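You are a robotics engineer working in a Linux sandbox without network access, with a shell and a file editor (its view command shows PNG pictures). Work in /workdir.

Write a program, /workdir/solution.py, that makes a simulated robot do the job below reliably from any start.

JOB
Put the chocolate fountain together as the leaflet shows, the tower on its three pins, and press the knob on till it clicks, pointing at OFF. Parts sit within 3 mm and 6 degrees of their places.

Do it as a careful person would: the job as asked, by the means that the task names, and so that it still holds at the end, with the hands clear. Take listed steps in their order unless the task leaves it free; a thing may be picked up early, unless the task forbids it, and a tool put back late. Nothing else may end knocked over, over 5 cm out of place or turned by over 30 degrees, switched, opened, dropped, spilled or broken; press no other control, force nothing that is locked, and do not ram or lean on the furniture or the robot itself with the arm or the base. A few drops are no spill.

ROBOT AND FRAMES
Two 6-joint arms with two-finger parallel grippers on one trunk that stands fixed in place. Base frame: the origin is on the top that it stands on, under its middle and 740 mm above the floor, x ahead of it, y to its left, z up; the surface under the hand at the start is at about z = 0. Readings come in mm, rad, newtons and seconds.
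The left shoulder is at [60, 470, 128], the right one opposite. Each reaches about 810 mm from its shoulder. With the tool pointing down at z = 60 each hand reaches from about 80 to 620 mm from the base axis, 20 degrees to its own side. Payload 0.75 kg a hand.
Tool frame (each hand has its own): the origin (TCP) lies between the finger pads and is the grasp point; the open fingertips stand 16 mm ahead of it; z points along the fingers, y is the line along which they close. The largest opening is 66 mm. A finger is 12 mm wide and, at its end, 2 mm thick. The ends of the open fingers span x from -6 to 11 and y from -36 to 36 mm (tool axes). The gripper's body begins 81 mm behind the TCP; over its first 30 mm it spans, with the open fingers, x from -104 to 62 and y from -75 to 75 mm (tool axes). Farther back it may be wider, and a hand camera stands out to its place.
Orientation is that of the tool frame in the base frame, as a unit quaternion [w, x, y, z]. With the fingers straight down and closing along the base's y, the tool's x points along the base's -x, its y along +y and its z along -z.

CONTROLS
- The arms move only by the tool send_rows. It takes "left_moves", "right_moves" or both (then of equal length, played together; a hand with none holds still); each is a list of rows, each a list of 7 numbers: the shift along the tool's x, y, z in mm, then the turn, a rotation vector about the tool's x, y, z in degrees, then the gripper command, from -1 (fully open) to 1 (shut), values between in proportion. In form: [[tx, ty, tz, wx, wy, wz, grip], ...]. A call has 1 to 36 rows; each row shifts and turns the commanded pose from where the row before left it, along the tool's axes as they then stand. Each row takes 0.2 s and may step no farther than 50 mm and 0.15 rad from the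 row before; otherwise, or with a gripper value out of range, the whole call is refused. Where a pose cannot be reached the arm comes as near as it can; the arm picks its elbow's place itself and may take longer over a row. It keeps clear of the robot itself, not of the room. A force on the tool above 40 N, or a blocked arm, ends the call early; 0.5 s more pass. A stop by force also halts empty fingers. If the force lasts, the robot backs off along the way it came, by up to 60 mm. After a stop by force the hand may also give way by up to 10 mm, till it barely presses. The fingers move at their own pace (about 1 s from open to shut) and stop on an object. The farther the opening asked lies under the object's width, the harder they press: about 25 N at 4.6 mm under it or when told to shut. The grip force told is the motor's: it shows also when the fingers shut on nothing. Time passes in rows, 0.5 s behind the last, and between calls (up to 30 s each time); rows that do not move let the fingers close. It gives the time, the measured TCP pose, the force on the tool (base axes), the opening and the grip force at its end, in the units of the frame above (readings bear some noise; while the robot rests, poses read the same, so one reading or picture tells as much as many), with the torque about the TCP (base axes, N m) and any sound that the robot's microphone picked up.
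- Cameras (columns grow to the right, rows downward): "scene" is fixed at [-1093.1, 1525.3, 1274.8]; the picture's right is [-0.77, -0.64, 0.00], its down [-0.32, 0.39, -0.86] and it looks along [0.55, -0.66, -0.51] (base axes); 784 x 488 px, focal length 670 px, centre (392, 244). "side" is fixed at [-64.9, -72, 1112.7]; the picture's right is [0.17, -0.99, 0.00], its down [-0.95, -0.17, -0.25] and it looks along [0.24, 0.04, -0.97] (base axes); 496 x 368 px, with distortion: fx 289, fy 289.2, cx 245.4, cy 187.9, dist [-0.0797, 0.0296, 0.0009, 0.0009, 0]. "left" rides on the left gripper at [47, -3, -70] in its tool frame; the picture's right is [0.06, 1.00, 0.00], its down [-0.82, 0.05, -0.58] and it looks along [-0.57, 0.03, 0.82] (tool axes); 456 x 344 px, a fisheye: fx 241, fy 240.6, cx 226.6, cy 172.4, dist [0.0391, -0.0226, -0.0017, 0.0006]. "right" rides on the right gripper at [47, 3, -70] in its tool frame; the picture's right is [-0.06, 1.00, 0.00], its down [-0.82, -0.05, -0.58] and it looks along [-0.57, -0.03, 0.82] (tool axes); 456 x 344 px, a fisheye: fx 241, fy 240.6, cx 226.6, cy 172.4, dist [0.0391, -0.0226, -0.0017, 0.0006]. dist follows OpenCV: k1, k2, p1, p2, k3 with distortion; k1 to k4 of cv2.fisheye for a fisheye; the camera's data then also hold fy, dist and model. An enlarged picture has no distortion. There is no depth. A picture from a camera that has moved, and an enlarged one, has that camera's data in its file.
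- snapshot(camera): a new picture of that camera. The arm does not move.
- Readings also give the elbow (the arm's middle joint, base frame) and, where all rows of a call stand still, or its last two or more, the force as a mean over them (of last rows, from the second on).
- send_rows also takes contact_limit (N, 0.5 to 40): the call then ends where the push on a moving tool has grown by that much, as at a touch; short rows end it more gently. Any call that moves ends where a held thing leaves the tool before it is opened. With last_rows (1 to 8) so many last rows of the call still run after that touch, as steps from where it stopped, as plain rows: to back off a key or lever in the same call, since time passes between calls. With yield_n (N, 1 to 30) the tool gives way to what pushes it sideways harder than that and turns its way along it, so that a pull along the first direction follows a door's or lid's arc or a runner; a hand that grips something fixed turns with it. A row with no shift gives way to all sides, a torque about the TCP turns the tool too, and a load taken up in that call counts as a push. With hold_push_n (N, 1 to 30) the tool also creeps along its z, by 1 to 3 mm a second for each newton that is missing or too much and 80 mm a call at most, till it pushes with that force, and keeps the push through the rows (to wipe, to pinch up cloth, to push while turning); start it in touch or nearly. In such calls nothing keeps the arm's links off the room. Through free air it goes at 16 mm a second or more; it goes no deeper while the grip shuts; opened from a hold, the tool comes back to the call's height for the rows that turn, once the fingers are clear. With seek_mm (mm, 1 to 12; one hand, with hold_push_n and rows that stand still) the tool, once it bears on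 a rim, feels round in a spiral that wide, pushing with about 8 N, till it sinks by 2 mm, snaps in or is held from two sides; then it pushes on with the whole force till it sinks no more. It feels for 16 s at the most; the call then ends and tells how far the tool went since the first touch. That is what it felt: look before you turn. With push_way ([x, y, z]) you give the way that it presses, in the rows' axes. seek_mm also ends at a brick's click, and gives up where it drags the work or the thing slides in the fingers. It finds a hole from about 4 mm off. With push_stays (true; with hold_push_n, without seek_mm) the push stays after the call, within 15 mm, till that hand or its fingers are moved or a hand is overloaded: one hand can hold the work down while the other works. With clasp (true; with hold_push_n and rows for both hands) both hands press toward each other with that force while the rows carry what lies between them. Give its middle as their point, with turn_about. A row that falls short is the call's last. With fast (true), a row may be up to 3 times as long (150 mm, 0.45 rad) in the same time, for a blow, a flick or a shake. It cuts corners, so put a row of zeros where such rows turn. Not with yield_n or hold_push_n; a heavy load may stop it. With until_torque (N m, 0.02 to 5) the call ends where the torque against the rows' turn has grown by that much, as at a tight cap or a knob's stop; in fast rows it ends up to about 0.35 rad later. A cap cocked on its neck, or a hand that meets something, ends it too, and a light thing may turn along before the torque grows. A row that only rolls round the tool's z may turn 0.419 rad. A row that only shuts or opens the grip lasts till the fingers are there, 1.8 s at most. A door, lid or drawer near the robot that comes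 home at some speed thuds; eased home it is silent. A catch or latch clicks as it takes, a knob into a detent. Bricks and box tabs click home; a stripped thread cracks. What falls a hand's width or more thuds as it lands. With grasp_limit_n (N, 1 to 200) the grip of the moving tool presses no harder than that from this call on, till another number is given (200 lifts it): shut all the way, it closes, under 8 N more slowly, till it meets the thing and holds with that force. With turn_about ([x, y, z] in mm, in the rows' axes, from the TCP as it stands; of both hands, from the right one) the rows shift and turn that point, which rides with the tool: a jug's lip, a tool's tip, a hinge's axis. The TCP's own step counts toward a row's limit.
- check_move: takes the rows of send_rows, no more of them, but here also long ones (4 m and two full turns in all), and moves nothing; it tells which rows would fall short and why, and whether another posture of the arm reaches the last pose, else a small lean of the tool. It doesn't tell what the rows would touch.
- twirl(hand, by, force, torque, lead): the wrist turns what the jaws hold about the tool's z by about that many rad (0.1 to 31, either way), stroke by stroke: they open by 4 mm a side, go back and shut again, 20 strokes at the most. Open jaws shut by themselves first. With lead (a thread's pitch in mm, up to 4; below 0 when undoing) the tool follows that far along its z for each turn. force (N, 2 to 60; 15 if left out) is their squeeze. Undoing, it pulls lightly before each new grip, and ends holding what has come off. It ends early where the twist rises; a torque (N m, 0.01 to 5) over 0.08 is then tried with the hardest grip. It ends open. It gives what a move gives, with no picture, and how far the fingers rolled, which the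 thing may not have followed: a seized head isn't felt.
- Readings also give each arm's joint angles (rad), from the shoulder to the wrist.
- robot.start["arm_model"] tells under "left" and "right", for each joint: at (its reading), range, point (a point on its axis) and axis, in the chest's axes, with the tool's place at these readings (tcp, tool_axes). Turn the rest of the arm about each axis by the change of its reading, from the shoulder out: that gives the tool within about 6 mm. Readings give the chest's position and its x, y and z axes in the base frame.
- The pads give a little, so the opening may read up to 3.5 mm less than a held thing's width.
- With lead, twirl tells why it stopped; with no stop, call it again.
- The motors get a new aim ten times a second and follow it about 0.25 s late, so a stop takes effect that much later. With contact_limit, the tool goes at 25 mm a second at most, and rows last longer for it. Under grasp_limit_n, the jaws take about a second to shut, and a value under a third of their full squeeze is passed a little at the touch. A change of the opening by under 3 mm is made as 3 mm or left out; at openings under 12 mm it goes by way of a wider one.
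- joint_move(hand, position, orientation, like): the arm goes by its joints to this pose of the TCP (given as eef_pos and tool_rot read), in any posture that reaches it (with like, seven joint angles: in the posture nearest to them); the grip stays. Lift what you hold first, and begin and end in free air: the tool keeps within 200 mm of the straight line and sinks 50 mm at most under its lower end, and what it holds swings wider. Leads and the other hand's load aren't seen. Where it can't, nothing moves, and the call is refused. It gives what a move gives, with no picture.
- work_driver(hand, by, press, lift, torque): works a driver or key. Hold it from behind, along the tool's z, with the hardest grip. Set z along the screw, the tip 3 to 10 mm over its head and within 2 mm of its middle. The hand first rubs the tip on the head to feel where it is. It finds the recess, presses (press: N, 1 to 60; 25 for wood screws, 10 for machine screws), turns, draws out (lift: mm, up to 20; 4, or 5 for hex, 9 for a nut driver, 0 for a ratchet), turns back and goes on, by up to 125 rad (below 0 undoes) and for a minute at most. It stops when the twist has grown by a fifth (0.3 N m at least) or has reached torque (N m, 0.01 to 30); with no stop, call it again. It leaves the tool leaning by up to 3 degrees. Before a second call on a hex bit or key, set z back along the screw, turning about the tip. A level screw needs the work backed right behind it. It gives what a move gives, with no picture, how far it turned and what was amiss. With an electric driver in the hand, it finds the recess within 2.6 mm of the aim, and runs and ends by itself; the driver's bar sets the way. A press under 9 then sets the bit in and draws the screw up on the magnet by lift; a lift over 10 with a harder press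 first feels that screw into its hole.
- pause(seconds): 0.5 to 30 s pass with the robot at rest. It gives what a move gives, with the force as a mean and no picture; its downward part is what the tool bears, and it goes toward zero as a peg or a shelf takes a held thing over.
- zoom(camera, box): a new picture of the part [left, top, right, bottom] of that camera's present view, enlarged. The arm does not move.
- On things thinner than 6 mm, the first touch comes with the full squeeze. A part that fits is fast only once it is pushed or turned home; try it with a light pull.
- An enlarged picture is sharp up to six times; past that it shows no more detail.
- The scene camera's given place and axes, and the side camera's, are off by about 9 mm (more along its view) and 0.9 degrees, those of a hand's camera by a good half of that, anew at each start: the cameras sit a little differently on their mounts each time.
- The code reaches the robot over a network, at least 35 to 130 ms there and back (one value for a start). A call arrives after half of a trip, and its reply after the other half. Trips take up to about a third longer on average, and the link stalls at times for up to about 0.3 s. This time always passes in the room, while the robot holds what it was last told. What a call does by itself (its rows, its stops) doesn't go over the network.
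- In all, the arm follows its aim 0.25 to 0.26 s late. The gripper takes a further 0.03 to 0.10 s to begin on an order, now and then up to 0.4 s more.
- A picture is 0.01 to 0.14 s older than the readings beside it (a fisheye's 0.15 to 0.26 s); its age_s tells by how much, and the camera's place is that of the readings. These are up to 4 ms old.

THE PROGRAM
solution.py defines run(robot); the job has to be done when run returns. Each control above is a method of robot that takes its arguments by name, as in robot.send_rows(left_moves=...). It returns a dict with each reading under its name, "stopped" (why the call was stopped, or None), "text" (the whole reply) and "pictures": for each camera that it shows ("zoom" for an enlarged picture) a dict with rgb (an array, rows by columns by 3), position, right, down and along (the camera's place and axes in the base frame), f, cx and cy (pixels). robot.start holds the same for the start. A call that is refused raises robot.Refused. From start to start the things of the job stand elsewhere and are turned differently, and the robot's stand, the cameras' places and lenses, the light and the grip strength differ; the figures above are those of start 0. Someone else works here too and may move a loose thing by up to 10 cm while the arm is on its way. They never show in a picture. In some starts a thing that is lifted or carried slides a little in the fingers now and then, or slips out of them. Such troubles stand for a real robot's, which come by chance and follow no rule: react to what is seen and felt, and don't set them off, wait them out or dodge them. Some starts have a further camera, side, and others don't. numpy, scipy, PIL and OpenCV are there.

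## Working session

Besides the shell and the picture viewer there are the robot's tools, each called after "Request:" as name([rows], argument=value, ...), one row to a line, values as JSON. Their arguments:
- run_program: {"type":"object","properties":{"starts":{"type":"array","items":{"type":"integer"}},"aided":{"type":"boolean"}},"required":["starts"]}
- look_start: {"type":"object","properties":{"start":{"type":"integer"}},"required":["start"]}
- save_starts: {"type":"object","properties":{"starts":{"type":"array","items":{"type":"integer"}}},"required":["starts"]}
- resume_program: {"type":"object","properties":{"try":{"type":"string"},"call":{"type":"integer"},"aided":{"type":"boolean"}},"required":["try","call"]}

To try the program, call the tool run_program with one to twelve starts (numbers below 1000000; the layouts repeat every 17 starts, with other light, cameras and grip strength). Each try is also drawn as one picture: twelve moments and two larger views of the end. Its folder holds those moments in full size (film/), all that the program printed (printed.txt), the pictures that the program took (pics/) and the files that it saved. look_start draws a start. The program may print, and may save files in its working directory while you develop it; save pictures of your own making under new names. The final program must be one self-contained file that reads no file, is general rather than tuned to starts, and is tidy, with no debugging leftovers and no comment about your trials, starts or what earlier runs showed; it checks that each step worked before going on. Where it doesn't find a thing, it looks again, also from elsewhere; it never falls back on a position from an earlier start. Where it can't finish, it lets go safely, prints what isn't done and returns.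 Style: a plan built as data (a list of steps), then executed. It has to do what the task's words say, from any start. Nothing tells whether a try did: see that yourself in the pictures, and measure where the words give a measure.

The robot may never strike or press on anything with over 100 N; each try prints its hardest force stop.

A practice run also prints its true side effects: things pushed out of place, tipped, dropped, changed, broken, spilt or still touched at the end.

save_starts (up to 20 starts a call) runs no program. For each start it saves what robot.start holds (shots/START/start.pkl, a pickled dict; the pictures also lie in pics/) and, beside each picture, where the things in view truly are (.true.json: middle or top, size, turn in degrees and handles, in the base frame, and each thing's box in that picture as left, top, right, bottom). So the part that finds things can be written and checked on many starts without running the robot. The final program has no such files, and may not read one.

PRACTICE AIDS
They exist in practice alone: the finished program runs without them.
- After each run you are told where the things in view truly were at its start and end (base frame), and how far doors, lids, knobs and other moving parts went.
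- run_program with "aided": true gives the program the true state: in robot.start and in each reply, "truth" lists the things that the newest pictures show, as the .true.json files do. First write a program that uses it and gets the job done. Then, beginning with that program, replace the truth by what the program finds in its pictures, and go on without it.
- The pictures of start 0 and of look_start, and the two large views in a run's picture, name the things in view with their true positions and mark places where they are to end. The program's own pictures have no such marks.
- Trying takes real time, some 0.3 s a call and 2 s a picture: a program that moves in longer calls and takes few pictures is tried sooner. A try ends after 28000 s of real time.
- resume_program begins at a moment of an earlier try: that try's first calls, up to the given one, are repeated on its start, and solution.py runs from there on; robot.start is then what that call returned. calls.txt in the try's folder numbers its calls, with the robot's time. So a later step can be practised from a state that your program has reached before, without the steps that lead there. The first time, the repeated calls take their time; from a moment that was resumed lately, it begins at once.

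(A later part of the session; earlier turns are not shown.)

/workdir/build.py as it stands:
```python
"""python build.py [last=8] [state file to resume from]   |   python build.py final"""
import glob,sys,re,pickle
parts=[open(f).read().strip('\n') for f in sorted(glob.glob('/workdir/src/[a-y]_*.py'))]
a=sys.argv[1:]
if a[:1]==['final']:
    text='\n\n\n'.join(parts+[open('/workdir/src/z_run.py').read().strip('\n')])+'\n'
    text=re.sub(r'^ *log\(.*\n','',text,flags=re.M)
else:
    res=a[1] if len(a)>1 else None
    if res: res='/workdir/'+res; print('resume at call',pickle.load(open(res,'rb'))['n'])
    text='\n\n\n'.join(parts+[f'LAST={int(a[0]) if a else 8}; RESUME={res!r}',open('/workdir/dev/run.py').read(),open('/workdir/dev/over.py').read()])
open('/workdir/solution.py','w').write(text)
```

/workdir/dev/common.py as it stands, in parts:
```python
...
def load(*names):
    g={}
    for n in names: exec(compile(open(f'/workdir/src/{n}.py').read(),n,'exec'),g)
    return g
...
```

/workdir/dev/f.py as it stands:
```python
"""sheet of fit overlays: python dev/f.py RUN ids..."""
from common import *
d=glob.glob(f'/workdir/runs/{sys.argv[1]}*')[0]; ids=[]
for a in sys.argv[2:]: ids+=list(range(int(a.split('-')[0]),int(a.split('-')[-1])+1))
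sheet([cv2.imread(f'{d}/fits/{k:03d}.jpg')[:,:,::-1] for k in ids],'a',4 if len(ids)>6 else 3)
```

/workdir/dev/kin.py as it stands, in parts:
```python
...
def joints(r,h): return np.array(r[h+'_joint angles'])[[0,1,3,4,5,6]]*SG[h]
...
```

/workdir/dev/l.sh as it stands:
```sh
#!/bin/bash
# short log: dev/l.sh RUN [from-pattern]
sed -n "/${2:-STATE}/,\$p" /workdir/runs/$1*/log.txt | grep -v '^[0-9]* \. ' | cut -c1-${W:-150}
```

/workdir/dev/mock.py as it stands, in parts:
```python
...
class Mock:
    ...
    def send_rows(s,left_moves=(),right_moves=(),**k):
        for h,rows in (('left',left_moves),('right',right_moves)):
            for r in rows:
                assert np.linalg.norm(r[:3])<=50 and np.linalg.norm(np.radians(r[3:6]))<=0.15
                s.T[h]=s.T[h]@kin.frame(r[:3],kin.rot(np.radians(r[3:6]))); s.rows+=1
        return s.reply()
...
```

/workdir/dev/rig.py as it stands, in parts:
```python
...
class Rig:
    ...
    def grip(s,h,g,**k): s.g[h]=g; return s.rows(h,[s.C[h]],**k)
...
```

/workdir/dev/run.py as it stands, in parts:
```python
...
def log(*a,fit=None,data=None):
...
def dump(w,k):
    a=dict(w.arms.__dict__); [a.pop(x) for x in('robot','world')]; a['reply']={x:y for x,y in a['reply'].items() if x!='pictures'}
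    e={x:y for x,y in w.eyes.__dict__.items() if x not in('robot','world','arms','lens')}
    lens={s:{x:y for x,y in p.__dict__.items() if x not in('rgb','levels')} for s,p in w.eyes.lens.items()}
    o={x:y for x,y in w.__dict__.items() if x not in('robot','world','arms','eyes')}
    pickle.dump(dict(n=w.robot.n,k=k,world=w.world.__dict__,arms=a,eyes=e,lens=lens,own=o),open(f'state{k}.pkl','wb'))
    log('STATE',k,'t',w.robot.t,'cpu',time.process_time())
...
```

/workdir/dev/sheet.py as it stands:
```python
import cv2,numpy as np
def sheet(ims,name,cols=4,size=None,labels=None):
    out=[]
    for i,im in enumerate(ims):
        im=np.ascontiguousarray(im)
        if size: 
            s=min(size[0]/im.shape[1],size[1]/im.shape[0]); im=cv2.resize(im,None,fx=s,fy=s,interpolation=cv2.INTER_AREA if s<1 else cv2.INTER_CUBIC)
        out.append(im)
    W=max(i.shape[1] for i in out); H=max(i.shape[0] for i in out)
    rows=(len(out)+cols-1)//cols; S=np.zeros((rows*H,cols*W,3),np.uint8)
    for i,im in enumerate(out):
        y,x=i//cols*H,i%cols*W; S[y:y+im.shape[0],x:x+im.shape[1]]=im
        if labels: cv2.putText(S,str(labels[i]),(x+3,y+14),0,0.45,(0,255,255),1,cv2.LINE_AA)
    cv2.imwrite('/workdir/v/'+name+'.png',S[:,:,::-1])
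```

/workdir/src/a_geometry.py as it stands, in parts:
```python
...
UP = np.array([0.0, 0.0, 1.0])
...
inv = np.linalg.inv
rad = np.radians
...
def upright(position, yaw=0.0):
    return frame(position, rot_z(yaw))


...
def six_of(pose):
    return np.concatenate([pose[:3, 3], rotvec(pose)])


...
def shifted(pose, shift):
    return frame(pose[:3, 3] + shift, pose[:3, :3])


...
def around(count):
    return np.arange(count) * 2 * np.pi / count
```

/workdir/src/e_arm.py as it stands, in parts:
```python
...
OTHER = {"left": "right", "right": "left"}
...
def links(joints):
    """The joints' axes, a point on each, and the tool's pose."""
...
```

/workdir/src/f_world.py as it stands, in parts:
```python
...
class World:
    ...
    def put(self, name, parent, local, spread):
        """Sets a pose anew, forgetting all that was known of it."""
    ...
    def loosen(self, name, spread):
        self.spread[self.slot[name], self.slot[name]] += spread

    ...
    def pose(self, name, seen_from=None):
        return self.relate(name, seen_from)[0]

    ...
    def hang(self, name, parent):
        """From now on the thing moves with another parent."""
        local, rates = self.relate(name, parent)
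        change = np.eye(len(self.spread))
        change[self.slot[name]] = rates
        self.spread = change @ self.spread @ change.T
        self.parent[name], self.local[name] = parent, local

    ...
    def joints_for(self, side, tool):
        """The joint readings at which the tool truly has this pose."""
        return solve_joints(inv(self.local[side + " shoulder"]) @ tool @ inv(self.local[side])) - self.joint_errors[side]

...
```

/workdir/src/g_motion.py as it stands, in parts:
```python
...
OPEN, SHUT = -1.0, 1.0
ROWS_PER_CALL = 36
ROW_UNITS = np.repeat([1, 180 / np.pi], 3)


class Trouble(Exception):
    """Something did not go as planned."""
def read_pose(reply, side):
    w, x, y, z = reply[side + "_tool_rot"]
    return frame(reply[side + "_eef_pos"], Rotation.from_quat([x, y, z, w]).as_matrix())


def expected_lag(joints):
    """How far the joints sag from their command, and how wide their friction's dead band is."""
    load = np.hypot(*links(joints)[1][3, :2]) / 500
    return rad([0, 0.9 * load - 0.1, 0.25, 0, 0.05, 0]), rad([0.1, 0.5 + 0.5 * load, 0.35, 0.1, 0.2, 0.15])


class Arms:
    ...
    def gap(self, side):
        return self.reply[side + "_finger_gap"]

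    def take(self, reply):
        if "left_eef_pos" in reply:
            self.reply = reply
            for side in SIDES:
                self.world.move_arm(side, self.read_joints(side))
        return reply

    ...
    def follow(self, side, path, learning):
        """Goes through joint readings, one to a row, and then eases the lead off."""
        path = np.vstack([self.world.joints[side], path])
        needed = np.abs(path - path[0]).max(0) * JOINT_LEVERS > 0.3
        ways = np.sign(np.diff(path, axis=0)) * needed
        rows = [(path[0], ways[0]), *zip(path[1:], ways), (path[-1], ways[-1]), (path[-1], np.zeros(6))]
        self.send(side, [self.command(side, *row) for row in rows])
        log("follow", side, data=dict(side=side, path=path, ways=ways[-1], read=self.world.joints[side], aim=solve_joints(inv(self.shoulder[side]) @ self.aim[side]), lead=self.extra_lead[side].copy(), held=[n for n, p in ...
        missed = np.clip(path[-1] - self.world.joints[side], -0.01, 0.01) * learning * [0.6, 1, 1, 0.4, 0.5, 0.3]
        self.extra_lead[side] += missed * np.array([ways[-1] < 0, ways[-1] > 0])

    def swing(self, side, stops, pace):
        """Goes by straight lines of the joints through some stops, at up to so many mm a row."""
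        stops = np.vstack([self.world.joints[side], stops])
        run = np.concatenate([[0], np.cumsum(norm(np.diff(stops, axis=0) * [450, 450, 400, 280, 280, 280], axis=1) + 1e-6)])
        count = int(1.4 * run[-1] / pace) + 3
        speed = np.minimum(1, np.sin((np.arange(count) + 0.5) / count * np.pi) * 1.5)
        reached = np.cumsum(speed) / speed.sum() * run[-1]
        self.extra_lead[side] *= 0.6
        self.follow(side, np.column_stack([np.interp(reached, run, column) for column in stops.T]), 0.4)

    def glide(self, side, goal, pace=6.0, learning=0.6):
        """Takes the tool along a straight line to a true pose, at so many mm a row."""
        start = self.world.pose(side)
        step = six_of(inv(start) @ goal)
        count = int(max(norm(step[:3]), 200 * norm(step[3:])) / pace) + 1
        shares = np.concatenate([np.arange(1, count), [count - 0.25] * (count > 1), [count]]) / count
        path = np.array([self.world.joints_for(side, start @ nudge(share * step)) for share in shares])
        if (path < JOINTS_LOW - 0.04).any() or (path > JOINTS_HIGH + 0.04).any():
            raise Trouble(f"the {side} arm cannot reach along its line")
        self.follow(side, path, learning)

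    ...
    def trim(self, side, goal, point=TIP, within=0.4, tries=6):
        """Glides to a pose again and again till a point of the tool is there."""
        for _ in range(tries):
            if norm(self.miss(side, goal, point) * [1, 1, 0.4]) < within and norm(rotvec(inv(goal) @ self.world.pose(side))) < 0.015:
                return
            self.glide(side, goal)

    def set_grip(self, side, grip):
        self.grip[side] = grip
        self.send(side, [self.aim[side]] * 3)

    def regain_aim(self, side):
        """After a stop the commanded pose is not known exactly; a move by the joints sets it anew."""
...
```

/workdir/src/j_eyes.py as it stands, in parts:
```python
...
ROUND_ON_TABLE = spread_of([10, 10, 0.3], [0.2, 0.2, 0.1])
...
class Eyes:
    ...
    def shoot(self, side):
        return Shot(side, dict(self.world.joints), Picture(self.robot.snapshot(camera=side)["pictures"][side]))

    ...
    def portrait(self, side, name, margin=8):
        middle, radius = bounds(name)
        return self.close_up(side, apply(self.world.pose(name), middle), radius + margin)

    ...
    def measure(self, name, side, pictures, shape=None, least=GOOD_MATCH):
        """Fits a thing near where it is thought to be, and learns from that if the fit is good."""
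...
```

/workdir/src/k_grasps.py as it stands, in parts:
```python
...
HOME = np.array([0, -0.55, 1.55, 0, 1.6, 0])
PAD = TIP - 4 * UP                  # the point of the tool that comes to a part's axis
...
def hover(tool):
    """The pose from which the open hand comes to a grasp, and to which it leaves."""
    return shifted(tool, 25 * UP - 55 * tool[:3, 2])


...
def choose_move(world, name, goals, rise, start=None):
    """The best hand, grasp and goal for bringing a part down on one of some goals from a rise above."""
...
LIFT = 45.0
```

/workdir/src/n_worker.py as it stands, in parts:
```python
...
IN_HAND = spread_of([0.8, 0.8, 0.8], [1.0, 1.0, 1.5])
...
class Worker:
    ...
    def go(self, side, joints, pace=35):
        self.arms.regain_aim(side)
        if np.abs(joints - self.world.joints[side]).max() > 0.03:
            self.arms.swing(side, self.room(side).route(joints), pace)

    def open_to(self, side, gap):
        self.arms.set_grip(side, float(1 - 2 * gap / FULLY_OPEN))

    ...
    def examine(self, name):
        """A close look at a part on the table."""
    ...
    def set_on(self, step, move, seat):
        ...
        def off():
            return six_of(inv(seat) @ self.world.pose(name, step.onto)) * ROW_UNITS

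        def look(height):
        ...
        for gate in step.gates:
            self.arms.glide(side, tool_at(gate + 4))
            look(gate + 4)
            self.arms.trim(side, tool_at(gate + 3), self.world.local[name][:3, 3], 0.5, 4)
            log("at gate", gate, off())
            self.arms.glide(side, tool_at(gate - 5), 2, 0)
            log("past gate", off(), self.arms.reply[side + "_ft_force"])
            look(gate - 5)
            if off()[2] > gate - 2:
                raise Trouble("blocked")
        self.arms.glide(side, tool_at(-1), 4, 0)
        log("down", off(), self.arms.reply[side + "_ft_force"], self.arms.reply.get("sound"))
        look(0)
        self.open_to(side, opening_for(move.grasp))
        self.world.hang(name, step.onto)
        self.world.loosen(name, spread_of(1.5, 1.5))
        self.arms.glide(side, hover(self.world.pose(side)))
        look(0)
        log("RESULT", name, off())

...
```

Request:
resume_program(try="runs/014_start13", call=66)

```text
start 13: the program ran to its end; ended at 335 s after 100 calls; force stops 0; side effects: none; picture: runs/017_start13/film.png
truly, at the start (base frame, mm): fountain basin middle [322.0, 412.0, 17.0], turned 57.0 degrees; fountain auger middle [503.0, 306.0, 92.0], turned -82.0 degrees; fountain tower middle [508.0, 455.0, 83.0], turned 17.0 degrees; large fountain tier middle [183.0, -22.0, 19.0], turned 12.0 degrees; middle fountain tier middle [571.0, 171.0, 17.0], turned -72.0 degrees; small fountain tier middle [304.0, -206.0, 15.0], turned 24.0 degrees; fountain crown middle [449.0, -160.0, 14.0], turned -20.0 degrees; fountain knob middle [251.0, 256.0, 9.0], turned -21.0 degrees; auger stand middle [503.0, 306.0, 13.0], turned -82.0 degrees; fountain base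 middle [373.0, 150.0, 45.0], turned -90.0 degrees; leaflet middle [645.0, -181.0, 133.0], turned -79.0 degrees
truly, at the end (base frame, mm): fountain basin middle [409.0, 150.0, 79.0], turned 30.0 degrees; fountain auger middle [410.0, 150.0, 152.0], turned -90.0 degrees; fountain tower middle [409.0, 149.0, 157.0], turned 31.0 degrees; large fountain tier middle [182.0, -19.0, 19.0], turned 10.0 degrees; middle fountain tier middle [571.0, 171.0, 17.0], turned -72.0 degrees; small fountain tier middle [304.0, -206.0, 15.0], turned 24.0 degrees; fountain crown middle [449.0, -160.0, 14.0], turned -20.0 degrees; fountain knob middle [251.0, 256.0, 9.0], turned -21.0 degrees; fountain base middle [373.0, 150.0, 45.0], turned -90.0 degrees
<run_path>.Trouble: the left arm stopped short: stopped in row 10 (left hand): the held thing left the tool; the commanded pose is now the measured one
```

```bash
cd /workdir && dev/l.sh 017 | grep -v "own view"
```

```text
66 STATE 1 t 0 cpu 0.33
70 turn auger [0.68 0.67 0.55 0.52 0.53 0.53 0.54 0.51 0.51 0.35 0.36 0.36 0.37 0.34 0.36 0.34 0.35 0.46 0.55 0.57 0.53 0.51 0.53 0.57] 239 #1
70 move left 0.07 [ 0.27 -0.21 -0.94] [ 0.24 -0.24 -0.94]
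80 before grip [ 1.24 -0.49  0.91  0.16  0.27  0.11]
81 gap 20.00 21.00 33.50
83 in hand [ 1.14 -0.31  0.7   0.07 -0.21 -0.1 ] 20.00
86 measure base left False 0.49 19 0.50 [-0.99 -0.02 -0.05 -0.01  0.02  0.  ] #8
87 both views [-0.76 -0.36 30.92 -0.2  -0.03 -0.79]
89 measure base left False 0.50 15 0.40 [-0.59  0.01 -0.01 -0.02 -0.02 -0.  ] #12
90 both views [ 0.89  0.4  20.56 -0.03  0.19 -0.1 ]
94 at gate 18.20 [-1.15  1.   20.96  0.25  0.01  0.12]
95 past gate [ 0.09  0.51 11.71  0.08  0.16  0.07] [2.8, -2.6, 1.6]
96 measure base left False 0.65 9 0.50 [-0.52  0.3  -0.11 -0.02 -0.03 -0.  ] #16
97 both views [ 0.55  0.26 11.93 -0.11  0.05 -0.56]
98 down [ 1.73 -0.91  1.18 -0.25 -0.43  0.18] [1.1, -1.4, 1.7] None
99 measure base left False 0.70 13 0.40 [-0.53 -0.44  0.07 -0.01 -0.02 -0.01] #20
100 both views [ 0.76  0.04  1.32 -0.11 -0.1  -0.36]
103 measure base left False 0.61 10 0.10 [-0.24  0.23 -0.07  0.    0.    0.  ] #24
104 both views [ 0.18  0.04  1.31 -0.58  0.09 -1.11]
104 RESULT auger [ 0.18  0.04  1.31 -0.58  0.09 -1.11]
104 STATE 2 t 205.00 cpu 4.81
107 turn tower [0.3  0.24 0.13 0.24 0.28 0.28 0.27 0.   0.13 0.   0.67 0.66] 16 #28
107 move left 0.80 [ 0.27 -0.42 -0.87] [ 0.35 -0.36 -0.87]
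115 before grip [ 0.88  0.07  0.6   0.01  0.09 -0.05]
116 gap 29.60 30.70 32.90
118 in hand [-1.24 -1.73  0.84 -0.48 -0.1  -0.24] 29.60
122 measure basin left False 0.00 0 0.00 [-0.  0.  0.  0. -0. -0.] #35
123 both views [  2.52   0.21 168.53   0.17  -0.34  -0.37]
125 measure basin left False 0.00 0 0.00 [ 0. -0. -0. -0. -0. -0.] #39
126 both views [ -1.2   -0.6  152.47   0.33  -0.94  -0.56]
130 at gate 158.40 [  0.46   0.38 162.93  -0.05   0.28  -0.06]
131 past gate [  0.95   1.62 153.75   0.21  -0.14  -0.02] [-6.9, 6.7, -12.3]
132 measure basin left False 0.00 0 0.00 [0. 0. 0. 0. 0. 0.] #43
133 both views [  1.48   1.43 153.65   0.19  -0.14  -0.37]
136 both views [-0.58  0.07 20.39  0.07  0.18  0.21]
139 at gate 14 [-0.25 -0.11 17.33 -0.16  0.28 -0.26]
140 past gate [ 1.1  -0.02  8.57  0.02 -0.24  0.15] [-5.0, 3.8, -7.6]
142 both views [ 1.33 -0.09  8.53  0.15 -0.36  0.04]
143 down [ 0.06 -0.58 -0.36 -0.09  0.05  0.1 ] [1.5, -2.1, -1.1] None
145 both views [-0.01 -0.48 -0.27 -0.05  0.08  0.1 ]
149 both views [-0.14 -0.33 -0.35  0.2   0.28  0.17]
149 RESULT tower [-0.14 -0.33 -0.35  0.2   0.28  0.17]
149 STATE 3 t 290.20 cpu 8.73
152 move left 1.54 [-0.46 -0.45 -0.77] [ 0.16 -0.62 -0.76]
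164 before grip [ 1.2   0.12  0.35 -0.17  0.1   0.11]
165 gap 49.90 51.00 32.20
166 REPLY send_rows {'stopped': 'stopped in row 10 (left hand): the held thing left the tool; the commanded pose is now the measured one', 'stopped in
166 Traceback (most recent call last):
  File "solution.py", line 1616, in run
    dump(w,k); w.do(PLAN[k])
               ~~~~^^^^^^^^^
  File "solution.py", line 1557, in do
    self.take(step.part, move)
    ~~~~~~~~~^^^^^^^^^^^^^^^^^
  File "solution.py", line 1494, in take
    self.arms.glide(side, shifted(self.world.pose(side), LIFT * UP))
    ~~~~~~~~~~~~~~~^^^^^^^^^^^^^^^^^^^^^^^^^^^^^^^^^^^^^^^^^^^^^^^^^
  File "solution.py", line 881, in glide
    self.follow(side, path, learning)
    ~~~~~~~~~~~^^^^^^^^^^^^^^^^^^^^^^
  File "solution.py", line 857, in follow
    self.send(side, [self.command(side, *row) for row in rows])
    ~~~~~~~~~^^^^^^^^^^^^^^^^^^^^^^^^^^^^^^^^^^^^^^^^^^^^^^^^^^
  File "solution.py", line 849, in send
    raise Trouble(f"the {side} arm stopped short: {cut_short}")
<run_path>.Trouble: the left arm stopped short: stopped in row 10 (left hand): the held thing left the tool; the commanded pose is now the measured on
```

```bash
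cd /workdir && grep -n "large" runs/017_start13/log.txt | cut -c1-140 | head; python dev/f.py 017 17 18 28 34 37 49 50 $(grep "measure large" runs/017_start13/log.txt | sed 's/.*#//' | tr '\n' ' ')
```

```text
107:152 . measure large tier right True 0.86 378 0.80 [0.1  1.19 0.63 0.14 0.16 0.02] #62
109:157 . measure large tier left True 0.81 303 0.90 [ 0.18 -0.64  0.52 -0.38  0.18  0.  ] #63
110:159 . measure large tier left True 0.74 225 0.10 [-0.13 -0.11 -0.09 -0.08  0.04 -0.01] #64
111:164 . measure large tier left True 0.70 285 0.50 [-0.31 -0.35 -0.17  0.12  0.13 -0.02] #65
```

View /workdir/v/a.png

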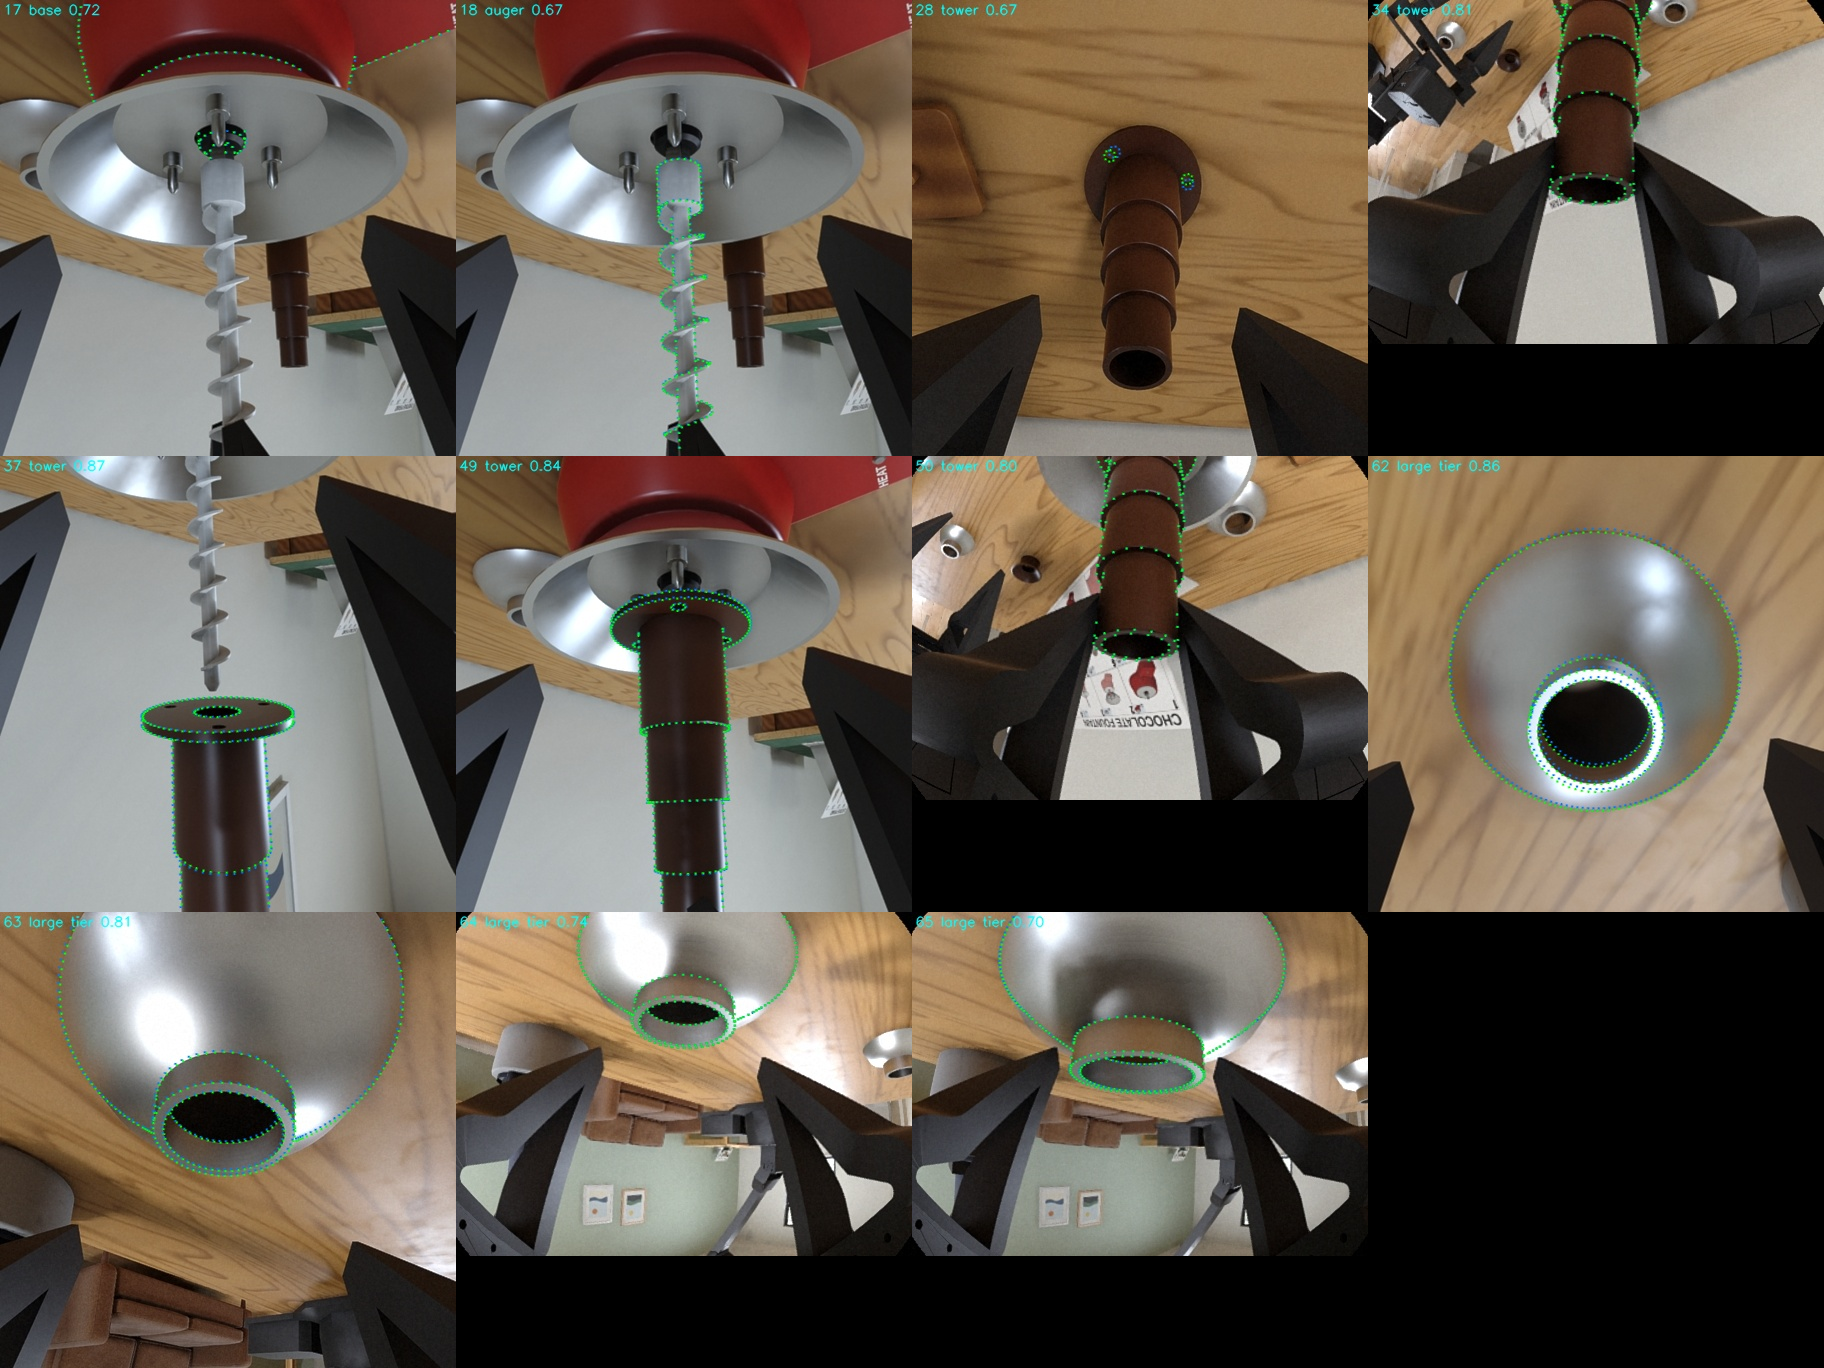

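```bash
cd /workdir && cat > dev/over.py <<'E'
def do(self,step):
    name=step.part; W=self.world; side='left'; shots=[]
    for trial in range(3):
        self.examine(name)
        onto=W.pose(step.onto); cost,move=choose_move(W,name,[onto@upright(step.seat,y) for y in around(24)],135); side=move.side
        self.go(OTHER[side],HOME); g=move.grasp.pose
        self.go(side,W.joints_for(side,hover(W.pose(name)@g))); self.open_to(side,65.9)
        self.eyes.measure(name,side,[self.eyes.portrait(side,name)])
        self.arms.glide(side,W.pose(name)@g); self.arms.trim(side,W.pose(name)@g,PAD,0.7,3); start=W.pose(side)
        try:
            self.arms.set_grip(side,SHUT); W.hang(name,side)
            for h in (0,10,25,45,80,80,2):
                self.arms.glide(side,shifted(start,h*UP)); W.loosen(name,IN_HAND*2)
                p=self.eyes.shoot(side).picture; self.eyes.measure(name,side,[p])
                if h in (0,45): shots.append(p.rgb)
                log('lift',h,six_of(g@W.local[name])*ROW_UNITS,self.arms.gap(side))
        except Trouble as e: log(e); shots.append(self.eyes.shoot(side).picture.rgb)
        pickle.dump(shots,open('shots.pkl','wb'))
        self.open_to(side,65.9); self.arms.regain_aim(side); W.put(name,None,start@inv(g),ROUND_ON_TABLE); self.arms.glide(side,hover(W.pose(side)))
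Worker.do=do
E
python build.py 4 runs/017_start13/state3.pkl
```

```text
resume at call 149
```

Request:
resume_program(try="runs/017_start13", call=149)

```text
start 13: the program ran to its end; ended at 482 s after 82 calls; force stops 0; side effects: none; picture: runs/018_start13/film.png
truly, at the start (base frame, mm): fountain basin middle [322.0, 412.0, 17.0], turned 57.0 degrees; fountain auger middle [503.0, 306.0, 92.0], turned -82.0 degrees; fountain tower middle [508.0, 455.0, 83.0], turned 17.0 degrees; large fountain tier middle [183.0, -22.0, 19.0], turned 12.0 degrees; middle fountain tier middle [571.0, 171.0, 17.0], turned -72.0 degrees; small fountain tier middle [304.0, -206.0, 15.0], turned 24.0 degrees; fountain crown middle [449.0, -160.0, 14.0], turned -20.0 degrees; fountain knob middle [251.0, 256.0, 9.0], turned -21.0 degrees; auger stand middle [503.0, 306.0, 13.0], turned -82.0 degrees; fountain base middle [373.0, 150.0, 45.0], turned -90.0 degrees; leaflet middle [645.0, -181.0, 133.0], turned -79.0 degrees
truly, at the end (base frame, mm): fountain basin middle [409.0, 150.0, 79.0], turned 30.0 degrees; fountain auger middle [410.0, 150.0, 152.0], turned -90.0 degrees; fountain tower middle [409.0, 149.0, 157.0], turned 31.0 degrees; large fountain tier middle [202.0, 42.0, 19.0], turned 11.0 degrees; middle fountain tier middle [571.0, 171.0, 17.0], turned -72.0 degrees; small fountain tier middle [304.0, -206.0, 15.0], turned 24.0 degrees; fountain crown middle [449.0, -160.0, 14.0], turned -20.0 degrees; fountain knob middle [251.0, 256.0, 9.0], turned -21.0 degrees; fountain base middle [373.0, 150.0, 45.0], turned -90.0 degrees; auger stand middle [502.0, 306.0, 13.0], turned -82.0 degrees
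```

```bash
cd /workdir && dev/l.sh 018 | grep -v "own view"; head -3 runs/018*/calls.txt | cut -c1-200; grep -n "^149\|^150" runs/018*/calls.txt | cut -c1-200
```

```text
149 STATE 3 t 0 cpu 0.49
161 lift 0 [-0.24 -0.17  0.79  0.01  0.34 -0.04] 49.90
163 lift 10 [-0.28 -0.23  0.73 -0.03  0.38 -0.04] 49.90
165 lift 25 [-0.04 -0.22  0.81 -0.24  0.15 -0.04] 49.90
167 lift 45 [-0.01 -0.2   0.9  -0.32  0.2  -0.05] 49.90
169 lift 80 [ 0.06 -0.17  0.98 -0.39  0.2  -0.05] 49.90
171 lift 80 [ 0.09 -0.17  1.   -0.41  0.2  -0.05] 49.90
173 lift 2 [-0.3  -0.24  0.76 -0.13  0.45 -0.05] 49.90
184 measure large tier left False 0.16 308 10.90 [-3.58 -1.79  3.3  -0.19  0.22 -0.04] #11
188 measure large tier left False 0.24 222 0.80 [ 0.13 -1.15 -0.41 -0.6   1.39 -0.01] #12
188 lift 0 [-0.26 -0.11  1.58 -0.16  0.23  0.15] 0.00
190 measure large tier left False 0.23 220 3.90 [-0.14  4.13  3.15 -1.65  0.75  0.02] #13
190 lift 10 [-0.26 -0.11  1.58 -0.16  0.23  0.15] 0.00
192 measure large tier left False 0.24 209 3.70 [-4.86  3.64  1.72 -0.15 -0.06 -0.  ] #14
192 lift 25 [-0.26 -0.11  1.58 -0.16  0.23  0.15] 0.00
194 measure large tier left False 0.29 201 5.00 [ 4.38 -6.57  1.49  0.07  1.53  0.  ] #15
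194 lift 45 [-0.26 -0.11  1.58 -0.16  0.23  0.15] 0.00
196 measure large tier left False 0.30 219 7.20 [-5.45  8.81  1.31 -2.49 -0.92  0.  ] #16
196 lift 80 [-0.26 -0.11  1.58 -0.16  0.23  0.15] 0.00
198 measure large tier left False 0.28 175 2.50 [-2.07  0.85  4.85  4.24  1.29 -0.01] #17
198 lift 80 [-0.26 -0.11  1.58 -0.16  0.23  0.15] 0.00
200 measure large tier left False 0.25 151 3.20 [-3.47  0.26  5.11  5.84 -1.77  0.  ] #18
200 lift 2 [-0.26 -0.11  1.58 -0.16  0.23  0.15] 0.00
206 measure large tier right False 0.22 311 19.20 [13.05 61.01  0.69  0.1  -0.12  0.03] #19
211 measure large tier left False 0.13 286 6.80 [ 5.31 31.66  1.25  0.14  0.49  0.01] #20
217 measure large tier left False 0.27 239 9.40 [-25.15  28.03  -2.8    1.41  -1.27  -0.  ] #21
217 lift 0 [ 0.36 -0.47  1.32 -0.14 -0.    0.31] 0.00
219 measure large tier left False 0.26 273 8.00 [-0.57 29.18 -4.04  2.59 -2.66  0.02] #22
219 lift 10 [ 0.36 -0.47  1.32 -0.14 -0.    0.31] 0.00
221 measure large tier left False 0.27 270 3.90 [ 2.98 21.26 -3.49 -2.38  0.29  0.01] #23
221 lift 25 [ 0.36 -0.47  1.32 -0.14 -0.    0.31] 0.00
223 measure large tier left False 0.28 214 6.60 [-10.1   14.2   -4.5    4.28  -6.29   0.01] #24
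223 lift 45 [ 0.36 -0.47  1.32 -0.14 -0.    0.31] 0.00
225 measure large tier left False 0.27 255 10.30 [-7.24 34.4   6.16 -6.24  1.74  0.02] #25
225 lift 80 [ 0.36 -0.47  1.32 -0.14 -0.    0.31] 0.00
227 measure large tier left False 0.33 106 9.70 [-22.84 -25.83   3.12   1.64  -9.38  -0.05] #26
227 lift 80 [ 0.36 -0.47  1.32 -0.14 -0.    0.31] 0.00
229 measure large tier left False 0.34 217 6.80 [-26.67  16.15  -5.26  -4.57  -2.94  -0.01] #27
229 lift 2 [ 0.36 -0.47  1.32 -0.14 -0.    0.31] 0.00
231 STATE 4 t 482.10 cpu 6.80
1 0.8 s joint_move
2 1.6 s joint_move
3 7.6 s send_rows
149:149 290.5 s zoom
150:150 295.8 s send_rows
```

```bash
cd /workdir && : > dev/over.py; cat >> dev/common.py <<'E'
def records(f):
    out=[]
    with open(f,'rb') as h:
        while True:
            try: out.append(pickle.load(h))
            except EOFError: return out
E
cat > dev/t18.py <<'E'
from common import *
G=load('a_geometry','b_shapes','c_parts','d_pictures','e_arm','f_world','g_motion'); globals().update(G)
np.set_printoptions(precision=2,suppress=True,linewidth=200,formatter={'float':lambda x:'%5.2f'%x})
M=records(glob.glob(f'/workdir/runs/{sys.argv[1]}*/moves.pkl')[0])
for m in M:
    if m['side']!='left' or not int(sys.argv[2])<=m['n']<=int(sys.argv[3]): continue
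    q=m['path'][-1]; sag,band=expected_lag(q); down,up=m['lead']; lead=(up+down)/2-sag+m['ways']*np.maximum(band+(up-down)/2,0)
    e=links(m['read'])[2][:3,3]-links(q)[2][:3,3]
    D=np.degrees
    print(m['n'],(m['held'] or ['-'])[0][:3].ljust(3),'%2d'%len(m['path']),'mv',D(q-m['path'][0])[[0,1,2,4]],'miss',D(m['read']-q),'lag',D(m['read']-q-lead)[[0,1,2,4]],'e',e.round(1))
E
python dev/t18.py 017 74 146
```

```text
74 -    9 mv [-0.38  2.12  4.69 -7.22] miss [-0.08  0.34 -0.25  0.14  0.33 -0.05] lag [ 0.01  0.25 -0.35  0.63] e [ 0.20 -0.30 -1.60]
76 -   12 mv [-0.37  2.53  3.81 -6.76] miss [-0.09  0.20 -0.00  0.11 -0.02 -0.04] lag [-0.02  0.32 -0.25  0.38] e [-0.00 -0.40 -1.60]
77 -    2 mv [ 0.09 -0.20 -0.01  0.04] miss [ 0.07  0.22 -0.05 -0.10 -0.08  0.31] lag [-0.02  2.09  0.23  0.02] e [ 0.70  0.10 -1.40]
78 -    2 mv [-0.07 -0.22  0.05  0.08] miss [ 0.15  0.16  0.03 -0.24 -0.11  0.34] lag [ 0.18  2.16 -0.23 -0.01] e [ 0.50  0.40 -1.40]
79 -    2 mv [-0.15 -0.16 -0.03  0.11] miss [-0.02  0.11  0.09 -0.04  0.12  0.14] lag [ 0.06  2.21  0.38 -0.07] e [-0.80 -0.00 -1.60]
82 aug 10 mv [-0.02 -1.32 -6.88  8.14] miss [ 0.01  0.28  0.00  0.01 -0.11  0.03] lag [ 0.02  2.44  0.82 -0.27] e [ 0.70 -0.10 -2.20]
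84 aug 26 mv [-24.37 -0.58 -7.75  6.96] miss [-0.12  0.02 -0.24 -0.11  0.14  0.20] lag [-0.03  0.06  0.49 -0.04] e [-0.70 -1.20  1.10]
88 aug  4 mv [-0.12  0.14  1.44 -1.44] miss [ 0.16  0.30 -0.09 -0.12 -0.02 -0.09] lag [ 0.22  0.34 -0.28  0.31] e [ 1.30  0.10 -1.90]
91 aug  2 mv [-0.27 -0.21  0.19 -0.10] miss [-0.06  0.17  0.06  0.13 -0.21  0.07] lag [ 0.05  2.20 -0.18  0.12] e [ 0.50 -0.70 -1.50]
92 aug  2 mv [ 0.06 -0.17 -0.06  0.22] miss [-0.05  0.13  0.12  0.12 -0.23  0.08] lag [-0.13  2.26  0.75 -0.38] e [ 0.40 -0.50 -1.50]
93 aug  2 mv [ 0.05 -0.13 -0.12  0.23] miss [-0.03 -0.10  0.24 -0.11 -0.09 -0.11] lag [-0.12  2.11  0.94 -0.31] e [-0.90  0.00 -0.60]
94 aug  2 mv [ 0.03  0.10 -0.24  0.09] miss [-0.16 -0.10  0.14  0.27  0.14 -0.29] lag [-0.17  0.12  0.99 -0.10] e [-1.10  0.40 -0.20]
95 aug  6 mv [ 0.17  0.06  1.44 -1.68] miss [ 0.10  0.13  0.05 -0.06 -0.01  0.03] lag [-0.01  0.30 -0.15  0.25] e [ 0.50  0.40 -1.50]
98 aug  6 mv [-0.25  0.04  2.42 -2.41] miss [-0.04 -0.20 -0.06  0.19 -0.23 -0.23] lag [ 0.05  0.96 -0.26  0.03] e [ 0.70 -0.30  2.30]
102 -   16 mv [-0.03 -2.46 -11.45 13.91] miss [ 0.23 -0.28 -0.05 -0.20  0.06  0.10] lag [ 0.23  1.81  0.88 -0.14] e [ 0.20  1.50  2.50]
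106 -   19 mv [38.57 -15.45 26.70 -5.74] miss [-0.02  0.22  0.22  0.01  0.02  0.03] lag [-0.12  1.76  0.05  0.28] e [-0.40 -0.10 -2.80]
108 -   22 mv [17.58 13.49 -11.61  2.77] miss [-0.14  0.25 -0.20  0.51  0.45 -0.03] lag [-0.25  0.12  0.51  0.29] e [-0.70  0.30 -1.60]
111 -    9 mv [-1.74  1.33  5.03 -6.57] miss [-0.03  0.02  0.19  0.32 -0.12 -0.17] lag [ 0.06 -0.01  0.10  0.14] e [-0.50  0.70 -1.60]
113 -   12 mv [-1.84  2.26  3.87 -6.26] miss [-0.08  0.06 -0.24  0.41  0.02  0.02] lag [ 0.00  0.05 -0.21  0.24] e [ 0.70  0.70  0.40]
114 -    2 mv [ 0.09 -0.06  0.23  0.01] miss [-0.00  0.06  0.10  0.10 -0.09 -0.06] lag [-0.14  1.78 -0.02 -0.01] e [-0.20  0.30 -1.10]
117 tow 10 mv [-0.02 -1.53 -6.68  7.17] miss [ 0.03  1.05 -0.04  0.17 -0.03  0.13] lag [-0.01  2.80  0.59 -0.10] e [ 1.40  1.00 -8.00]
120 tow 48 mv [-52.11  5.49 -48.68 22.45] miss [-0.06  0.07  0.04  0.16  0.49 -0.20] lag [ 0.02 -0.05  0.64  0.38] e [-0.80  0.80 -1.60]
124 tow  4 mv [-0.23 -1.42  3.76 -2.73] miss [ 0.11  0.80  0.60 -0.20 -0.32  0.18] lag [ 0.17  2.61  0.52 -0.08] e [ 3.40 -3.00 -9.80]
127 tow  4 mv [-0.21 -0.73 -0.54  0.26] miss [ 0.10  0.43  0.53 -0.08 -0.36  0.14] lag [ 0.20  2.58  1.15 -0.37] e [ 2.50 -1.70 -6.20]
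128 tow  4 mv [-0.10 -0.43 -0.52  0.36] miss [ 0.10  0.35  0.15 -0.11 -0.15  0.16] lag [ 0.24  2.75  1.09 -0.27] e [ 1.80 -1.10 -3.60]
129 tow  2 mv [-0.10 -0.35 -0.15  0.15] miss [-0.09  0.13 -0.66  0.05  0.39  0.02] lag [ 0.08  2.75  0.37  0.22] e [-0.70 -0.10  2.20]
130 tow  2 mv [ 0.09 -0.14  0.66 -0.39] miss [ 0.02 -0.45  0.43 -0.07 -0.27  0.05] lag [-0.10  2.25  0.70 -0.13] e [-1.00  0.90  1.50]
131 tow  7 mv [-0.01 -1.02  3.56 -2.26] miss [-0.04  0.04 -0.22 -0.13  0.36 -0.10] lag [-0.03  2.47  0.31  0.42] e [-1.10  0.00  0.30]
134 tow 25 mv [ 0.04 -8.70 39.10 -30.59] miss [-0.03  0.11 -0.63  0.19  0.52 -0.05] lag [-0.15  2.53 -0.10  0.58] e [ 0.60 -0.10  2.60]
137 tow  2 mv [-0.01  0.06  0.52 -0.42] miss [-0.00  0.18 -0.32 -0.02  0.10  0.15] lag [ 0.00  0.09 -0.14  0.32] e [ 0.70 -0.80  0.60]
138 tow  2 mv [ 0.01 -0.18  0.33 -0.10] miss [ 0.01  0.07 -0.12 -0.10  0.24  0.14] lag [ 0.01  2.56 -0.13  0.48] e [-0.30 -0.00 -0.20]
139 tow  2 mv [-0.01 -0.07  0.12 -0.24] miss [ 0.01 -0.31  0.43 -0.09 -0.43  0.32] lag [ 0.02  2.23  0.35 -0.12] e [-0.60  0.30  0.30]
140 tow  7 mv [-0.00  0.29  1.12 -1.10] miss [-0.03  0.06 -0.07  0.15  0.24 -0.21] lag [-0.03  0.08  0.11  0.43] e [-0.10  0.40 -0.40]
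143 tow  5 mv [-0.08 -0.16  2.15 -2.38] miss [ 0.00 -0.07 -0.01  0.11  0.01 -0.11] lag [ 0.14  2.28  0.17  0.19] e [ 0.20  0.30  0.60]
```

```bash
cd /workdir && python - <<'E'
s=open('src/g_motion.py').read()
old=s[s.index("        missed = np.clip(path[-1]"):s.index("    def swing(")]
new='''        missed = np.clip(path[-1] - self.world.joints[side], -0.02, 0.02)
        missed = learning * (missed - np.clip(missed, -LANDING_NOISE, LANDING_NOISE) * [0.7, 0.4, 0.5, 0.8, 0.7, 0.8])
        self.extra_lead[side] += missed * np.array([ways[-1] < 0, ways[-1] > 0])

'''
s=s.replace(old,new)
s=s.replace("ROWS_PER_CALL = 36\n","ROWS_PER_CALL = 36\nLANDING_NOISE = rad(0.35)\n")
s=s.replace("self.extra_lead[side] *= 0.6","self.extra_lead[side] *= 0.8").replace("for column in stops.T]), 0.4)","for column in stops.T]), 0.7)").replace("pace=6.0, learning=0.6","pace=6.0, learning=0.9")
open('src/g_motion.py','w').write(s)
s=open('src/n_worker.py').read()
s=s.replace('''        self.arms.glide(side, shifted(self.world.pose(side), LIFT * UP))''','''        self.arms.glide(side, shifted(self.world.pose(side), LIFT * UP), 5)''')
open('src/n_worker.py','w').write(s)
E
python build.py 8 runs/017_start13/state3.pkl
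```

```text
resume at call 149
```

Request:
resume_program(try="runs/017_start13", call=149)

```text
start 13: the program ran to its end; ended at 377 s after 43 calls; force stops 0; side effects: fountain large tier is still touched; picture: runs/019_start13/film.png
truly, at the start (base frame, mm): fountain basin middle [322.0, 412.0, 17.0], turned 57.0 degrees; fountain auger middle [503.0, 306.0, 92.0], turned -82.0 degrees; fountain tower middle [508.0, 455.0, 83.0], turned 17.0 degrees; large fountain tier middle [183.0, -22.0, 19.0], turned 12.0 degrees; middle fountain tier middle [571.0, 171.0, 17.0], turned -72.0 degrees; small fountain tier middle [304.0, -206.0, 15.0], turned 24.0 degrees; fountain crown middle [449.0, -160.0, 14.0], turned -20.0 degrees; fountain knob middle [251.0, 256.0, 9.0], turned -21.0 degrees; auger stand middle [503.0, 306.0, 13.0], turned -82.0 degrees; fountain base middle [373.0, 150.0, 45.0], turned -90.0 degrees; leaflet middle [645.0, -181.0, 133.0], turned -79.0 degrees
truly, at the end (base frame, mm): fountain basin middle [409.0, 150.0, 79.0], turned 30.0 degrees; fountain tower middle [410.0, 148.0, 157.0], turned 31.0 degrees; large fountain tier middle [412.0, 148.0, 169.0], turned 72.0 degrees; middle fountain tier middle [571.0, 171.0, 17.0], turned -72.0 degrees; small fountain tier middle [304.0, -206.0, 15.0], turned 24.0 degrees; fountain crown middle [449.0, -160.0, 14.0], turned -20.0 degrees; fountain knob middle [251.0, 256.0, 9.0], turned -21.0 degrees; fountain base middle [373.0, 150.0, 45.0], turned -90.0 degrees; auger stand middle [502.0, 306.0, 13.0], turned -82.0 degrees; leaflet middle [645.0, -181.0, 133.0], turned -79.0 degrees
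<run_path>.Trouble: blocked
```

```bash
cd /workdir && dev/l.sh 019 | grep -v "own view\|^ "
```

```text
149 STATE 3 t 0 cpu 0.33
152 move left 1.54 [-0.46 -0.45 -0.77] [ 0.16 -0.62 -0.76]
164 before grip [ 1.25  0.04  1.19 -0.07  0.23  0.23]
165 gap 49.90 51.00 33.50
167 in hand [ 0.01 -0.09  0.92 -0.09  0.05 -0.11] 49.90
171 measure tower left False 0.00 0 0.00 [ 0.  0.  0.  0.  0. -0.] #7
172 both views [ -0.07  -0.99 136.97   0.18  -0.43  -0.23]
174 measure tower left False 0.00 0 0.00 [-0.  0.  0. -0. -0.  0.] #11
175 both views [  0.83   1.36 107.7    0.02  -0.03  -0.19]
179 at gate 103.60 [  0.27  -0.57 106.43  -0.14  -0.07   0.07]
180 past gate [ 0.84  0.44 94.03  0.42 -0.3   0.12] [0.4, 0.9, -4.1]
182 both views [ 0.81  0.83 94.09  0.43 -0.26  0.12]
185 both views [ 0.37  0.78 42.02  0.   -0.06 -0.25]
189 at gate 37.90 [ 0.58 -0.44 39.76 -0.06 -0.08  0.07]
190 past gate [-0.16 -2.94 38.57 -0.67  0.74  0.64] [6.5, -2.8, 6.2]
192 both views [ 0.28 -1.96 38.44  0.16  0.13  0.52]
192 Traceback (most recent call last):
<run_path>.Trouble: blocked
```

```bash
cd /workdir && python - <<'E'
s=open('src/g_motion.py').read()
s=s.replace('''    def set_grip(self, side, grip):''','''    def seek(self, side, down, force, width):
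        """Presses along a way of the base frame, feeling round for a hole, till the tool sinks no more."""
        way = self.world.pose(side)[:3, :3].T @ down
        rows = [[0, 0, 0, 0, 0, 0, self.grip[side]]] * 5
        reply = self.take(self.robot.send_rows(**{side + "_moves": rows}, hold_push_n=force, seek_mm=width, push_way=way.tolist()))
        self.aim[side] = read_pose(reply, side)
        self.aim_unsure.add(side)
        return reply

    def set_grip(self, side, grip):''')
open('src/g_motion.py','w').write(s)
s=open('src/n_worker.py').read()
s=s.replace('''            if off()[2] > gate - 2:
                raise Trouble("blocked")
''','''            if off()[2] > gate - 2:
                self.arms.seek(side, -UP, 6, 3)
                log("sought", off(), self.arms.reply["time_s"])
                look(0)
                self.arms.regain_aim(side)
                log("regained", off())
                if off()[2] > gate - 2:
                    raise Trouble("blocked")
''')
open('src/n_worker.py','w').write(s)
E
python build.py 8 runs/017_start13/state3.pkl
```

```text
resume at call 149
```

Request:
resume_program(try="runs/017_start13", call=149)

```text
start 13: the program ran to its end; ended at 697 s after 205 calls; force stops 0; side effects: none; picture: runs/020_start13/film.png
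truly, at the start (base frame, mm): fountain basin middle [322.0, 412.0, 17.0], turned 57.0 degrees; fountain auger middle [503.0, 306.0, 92.0], turned -82.0 degrees; fountain tower middle [508.0, 455.0, 83.0], turned 17.0 degrees; large fountain tier middle [183.0, -22.0, 19.0], turned 12.0 degrees; middle fountain tier middle [571.0, 171.0, 17.0], turned -72.0 degrees; small fountain tier middle [304.0, -206.0, 15.0], turned 24.0 degrees; fountain crown middle [449.0, -160.0, 14.0], turned -20.0 degrees; fountain knob middle [251.0, 256.0, 9.0], turned -21.0 degrees; auger stand middle [503.0, 306.0, 13.0], turned -82.0 degrees; fountain base middle [373.0, 150.0, 45.0], turned -90.0 degrees; leaflet middle [645.0, -181.0, 133.0], turned -79.0 degrees
truly, at the end (base frame, mm): fountain basin middle [409.0, 150.0, 79.0], turned 30.0 degrees; fountain tower middle [410.0, 149.0, 157.0], turned 30.0 degrees; large fountain tier middle [409.0, 149.0, 131.0], turned 71.0 degrees; middle fountain tier middle [409.0, 149.0, 171.0], turned -57.0 degrees; small fountain tier middle [410.0, 149.0, 207.0], turned 26.0 degrees; fountain crown middle [410.0, 149.0, 242.0], turned -19.0 degrees; fountain knob middle [298.0, 150.0, 40.0], turned -91.0 degrees; fountain base middle [373.0, 150.0, 45.0], turned -90.0 degrees; auger stand middle [502.0, 306.0, 13.0], turned -82.0 degrees; leaflet middle [645.0, -181.0, 133.0], turned -79.0 degrees
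```

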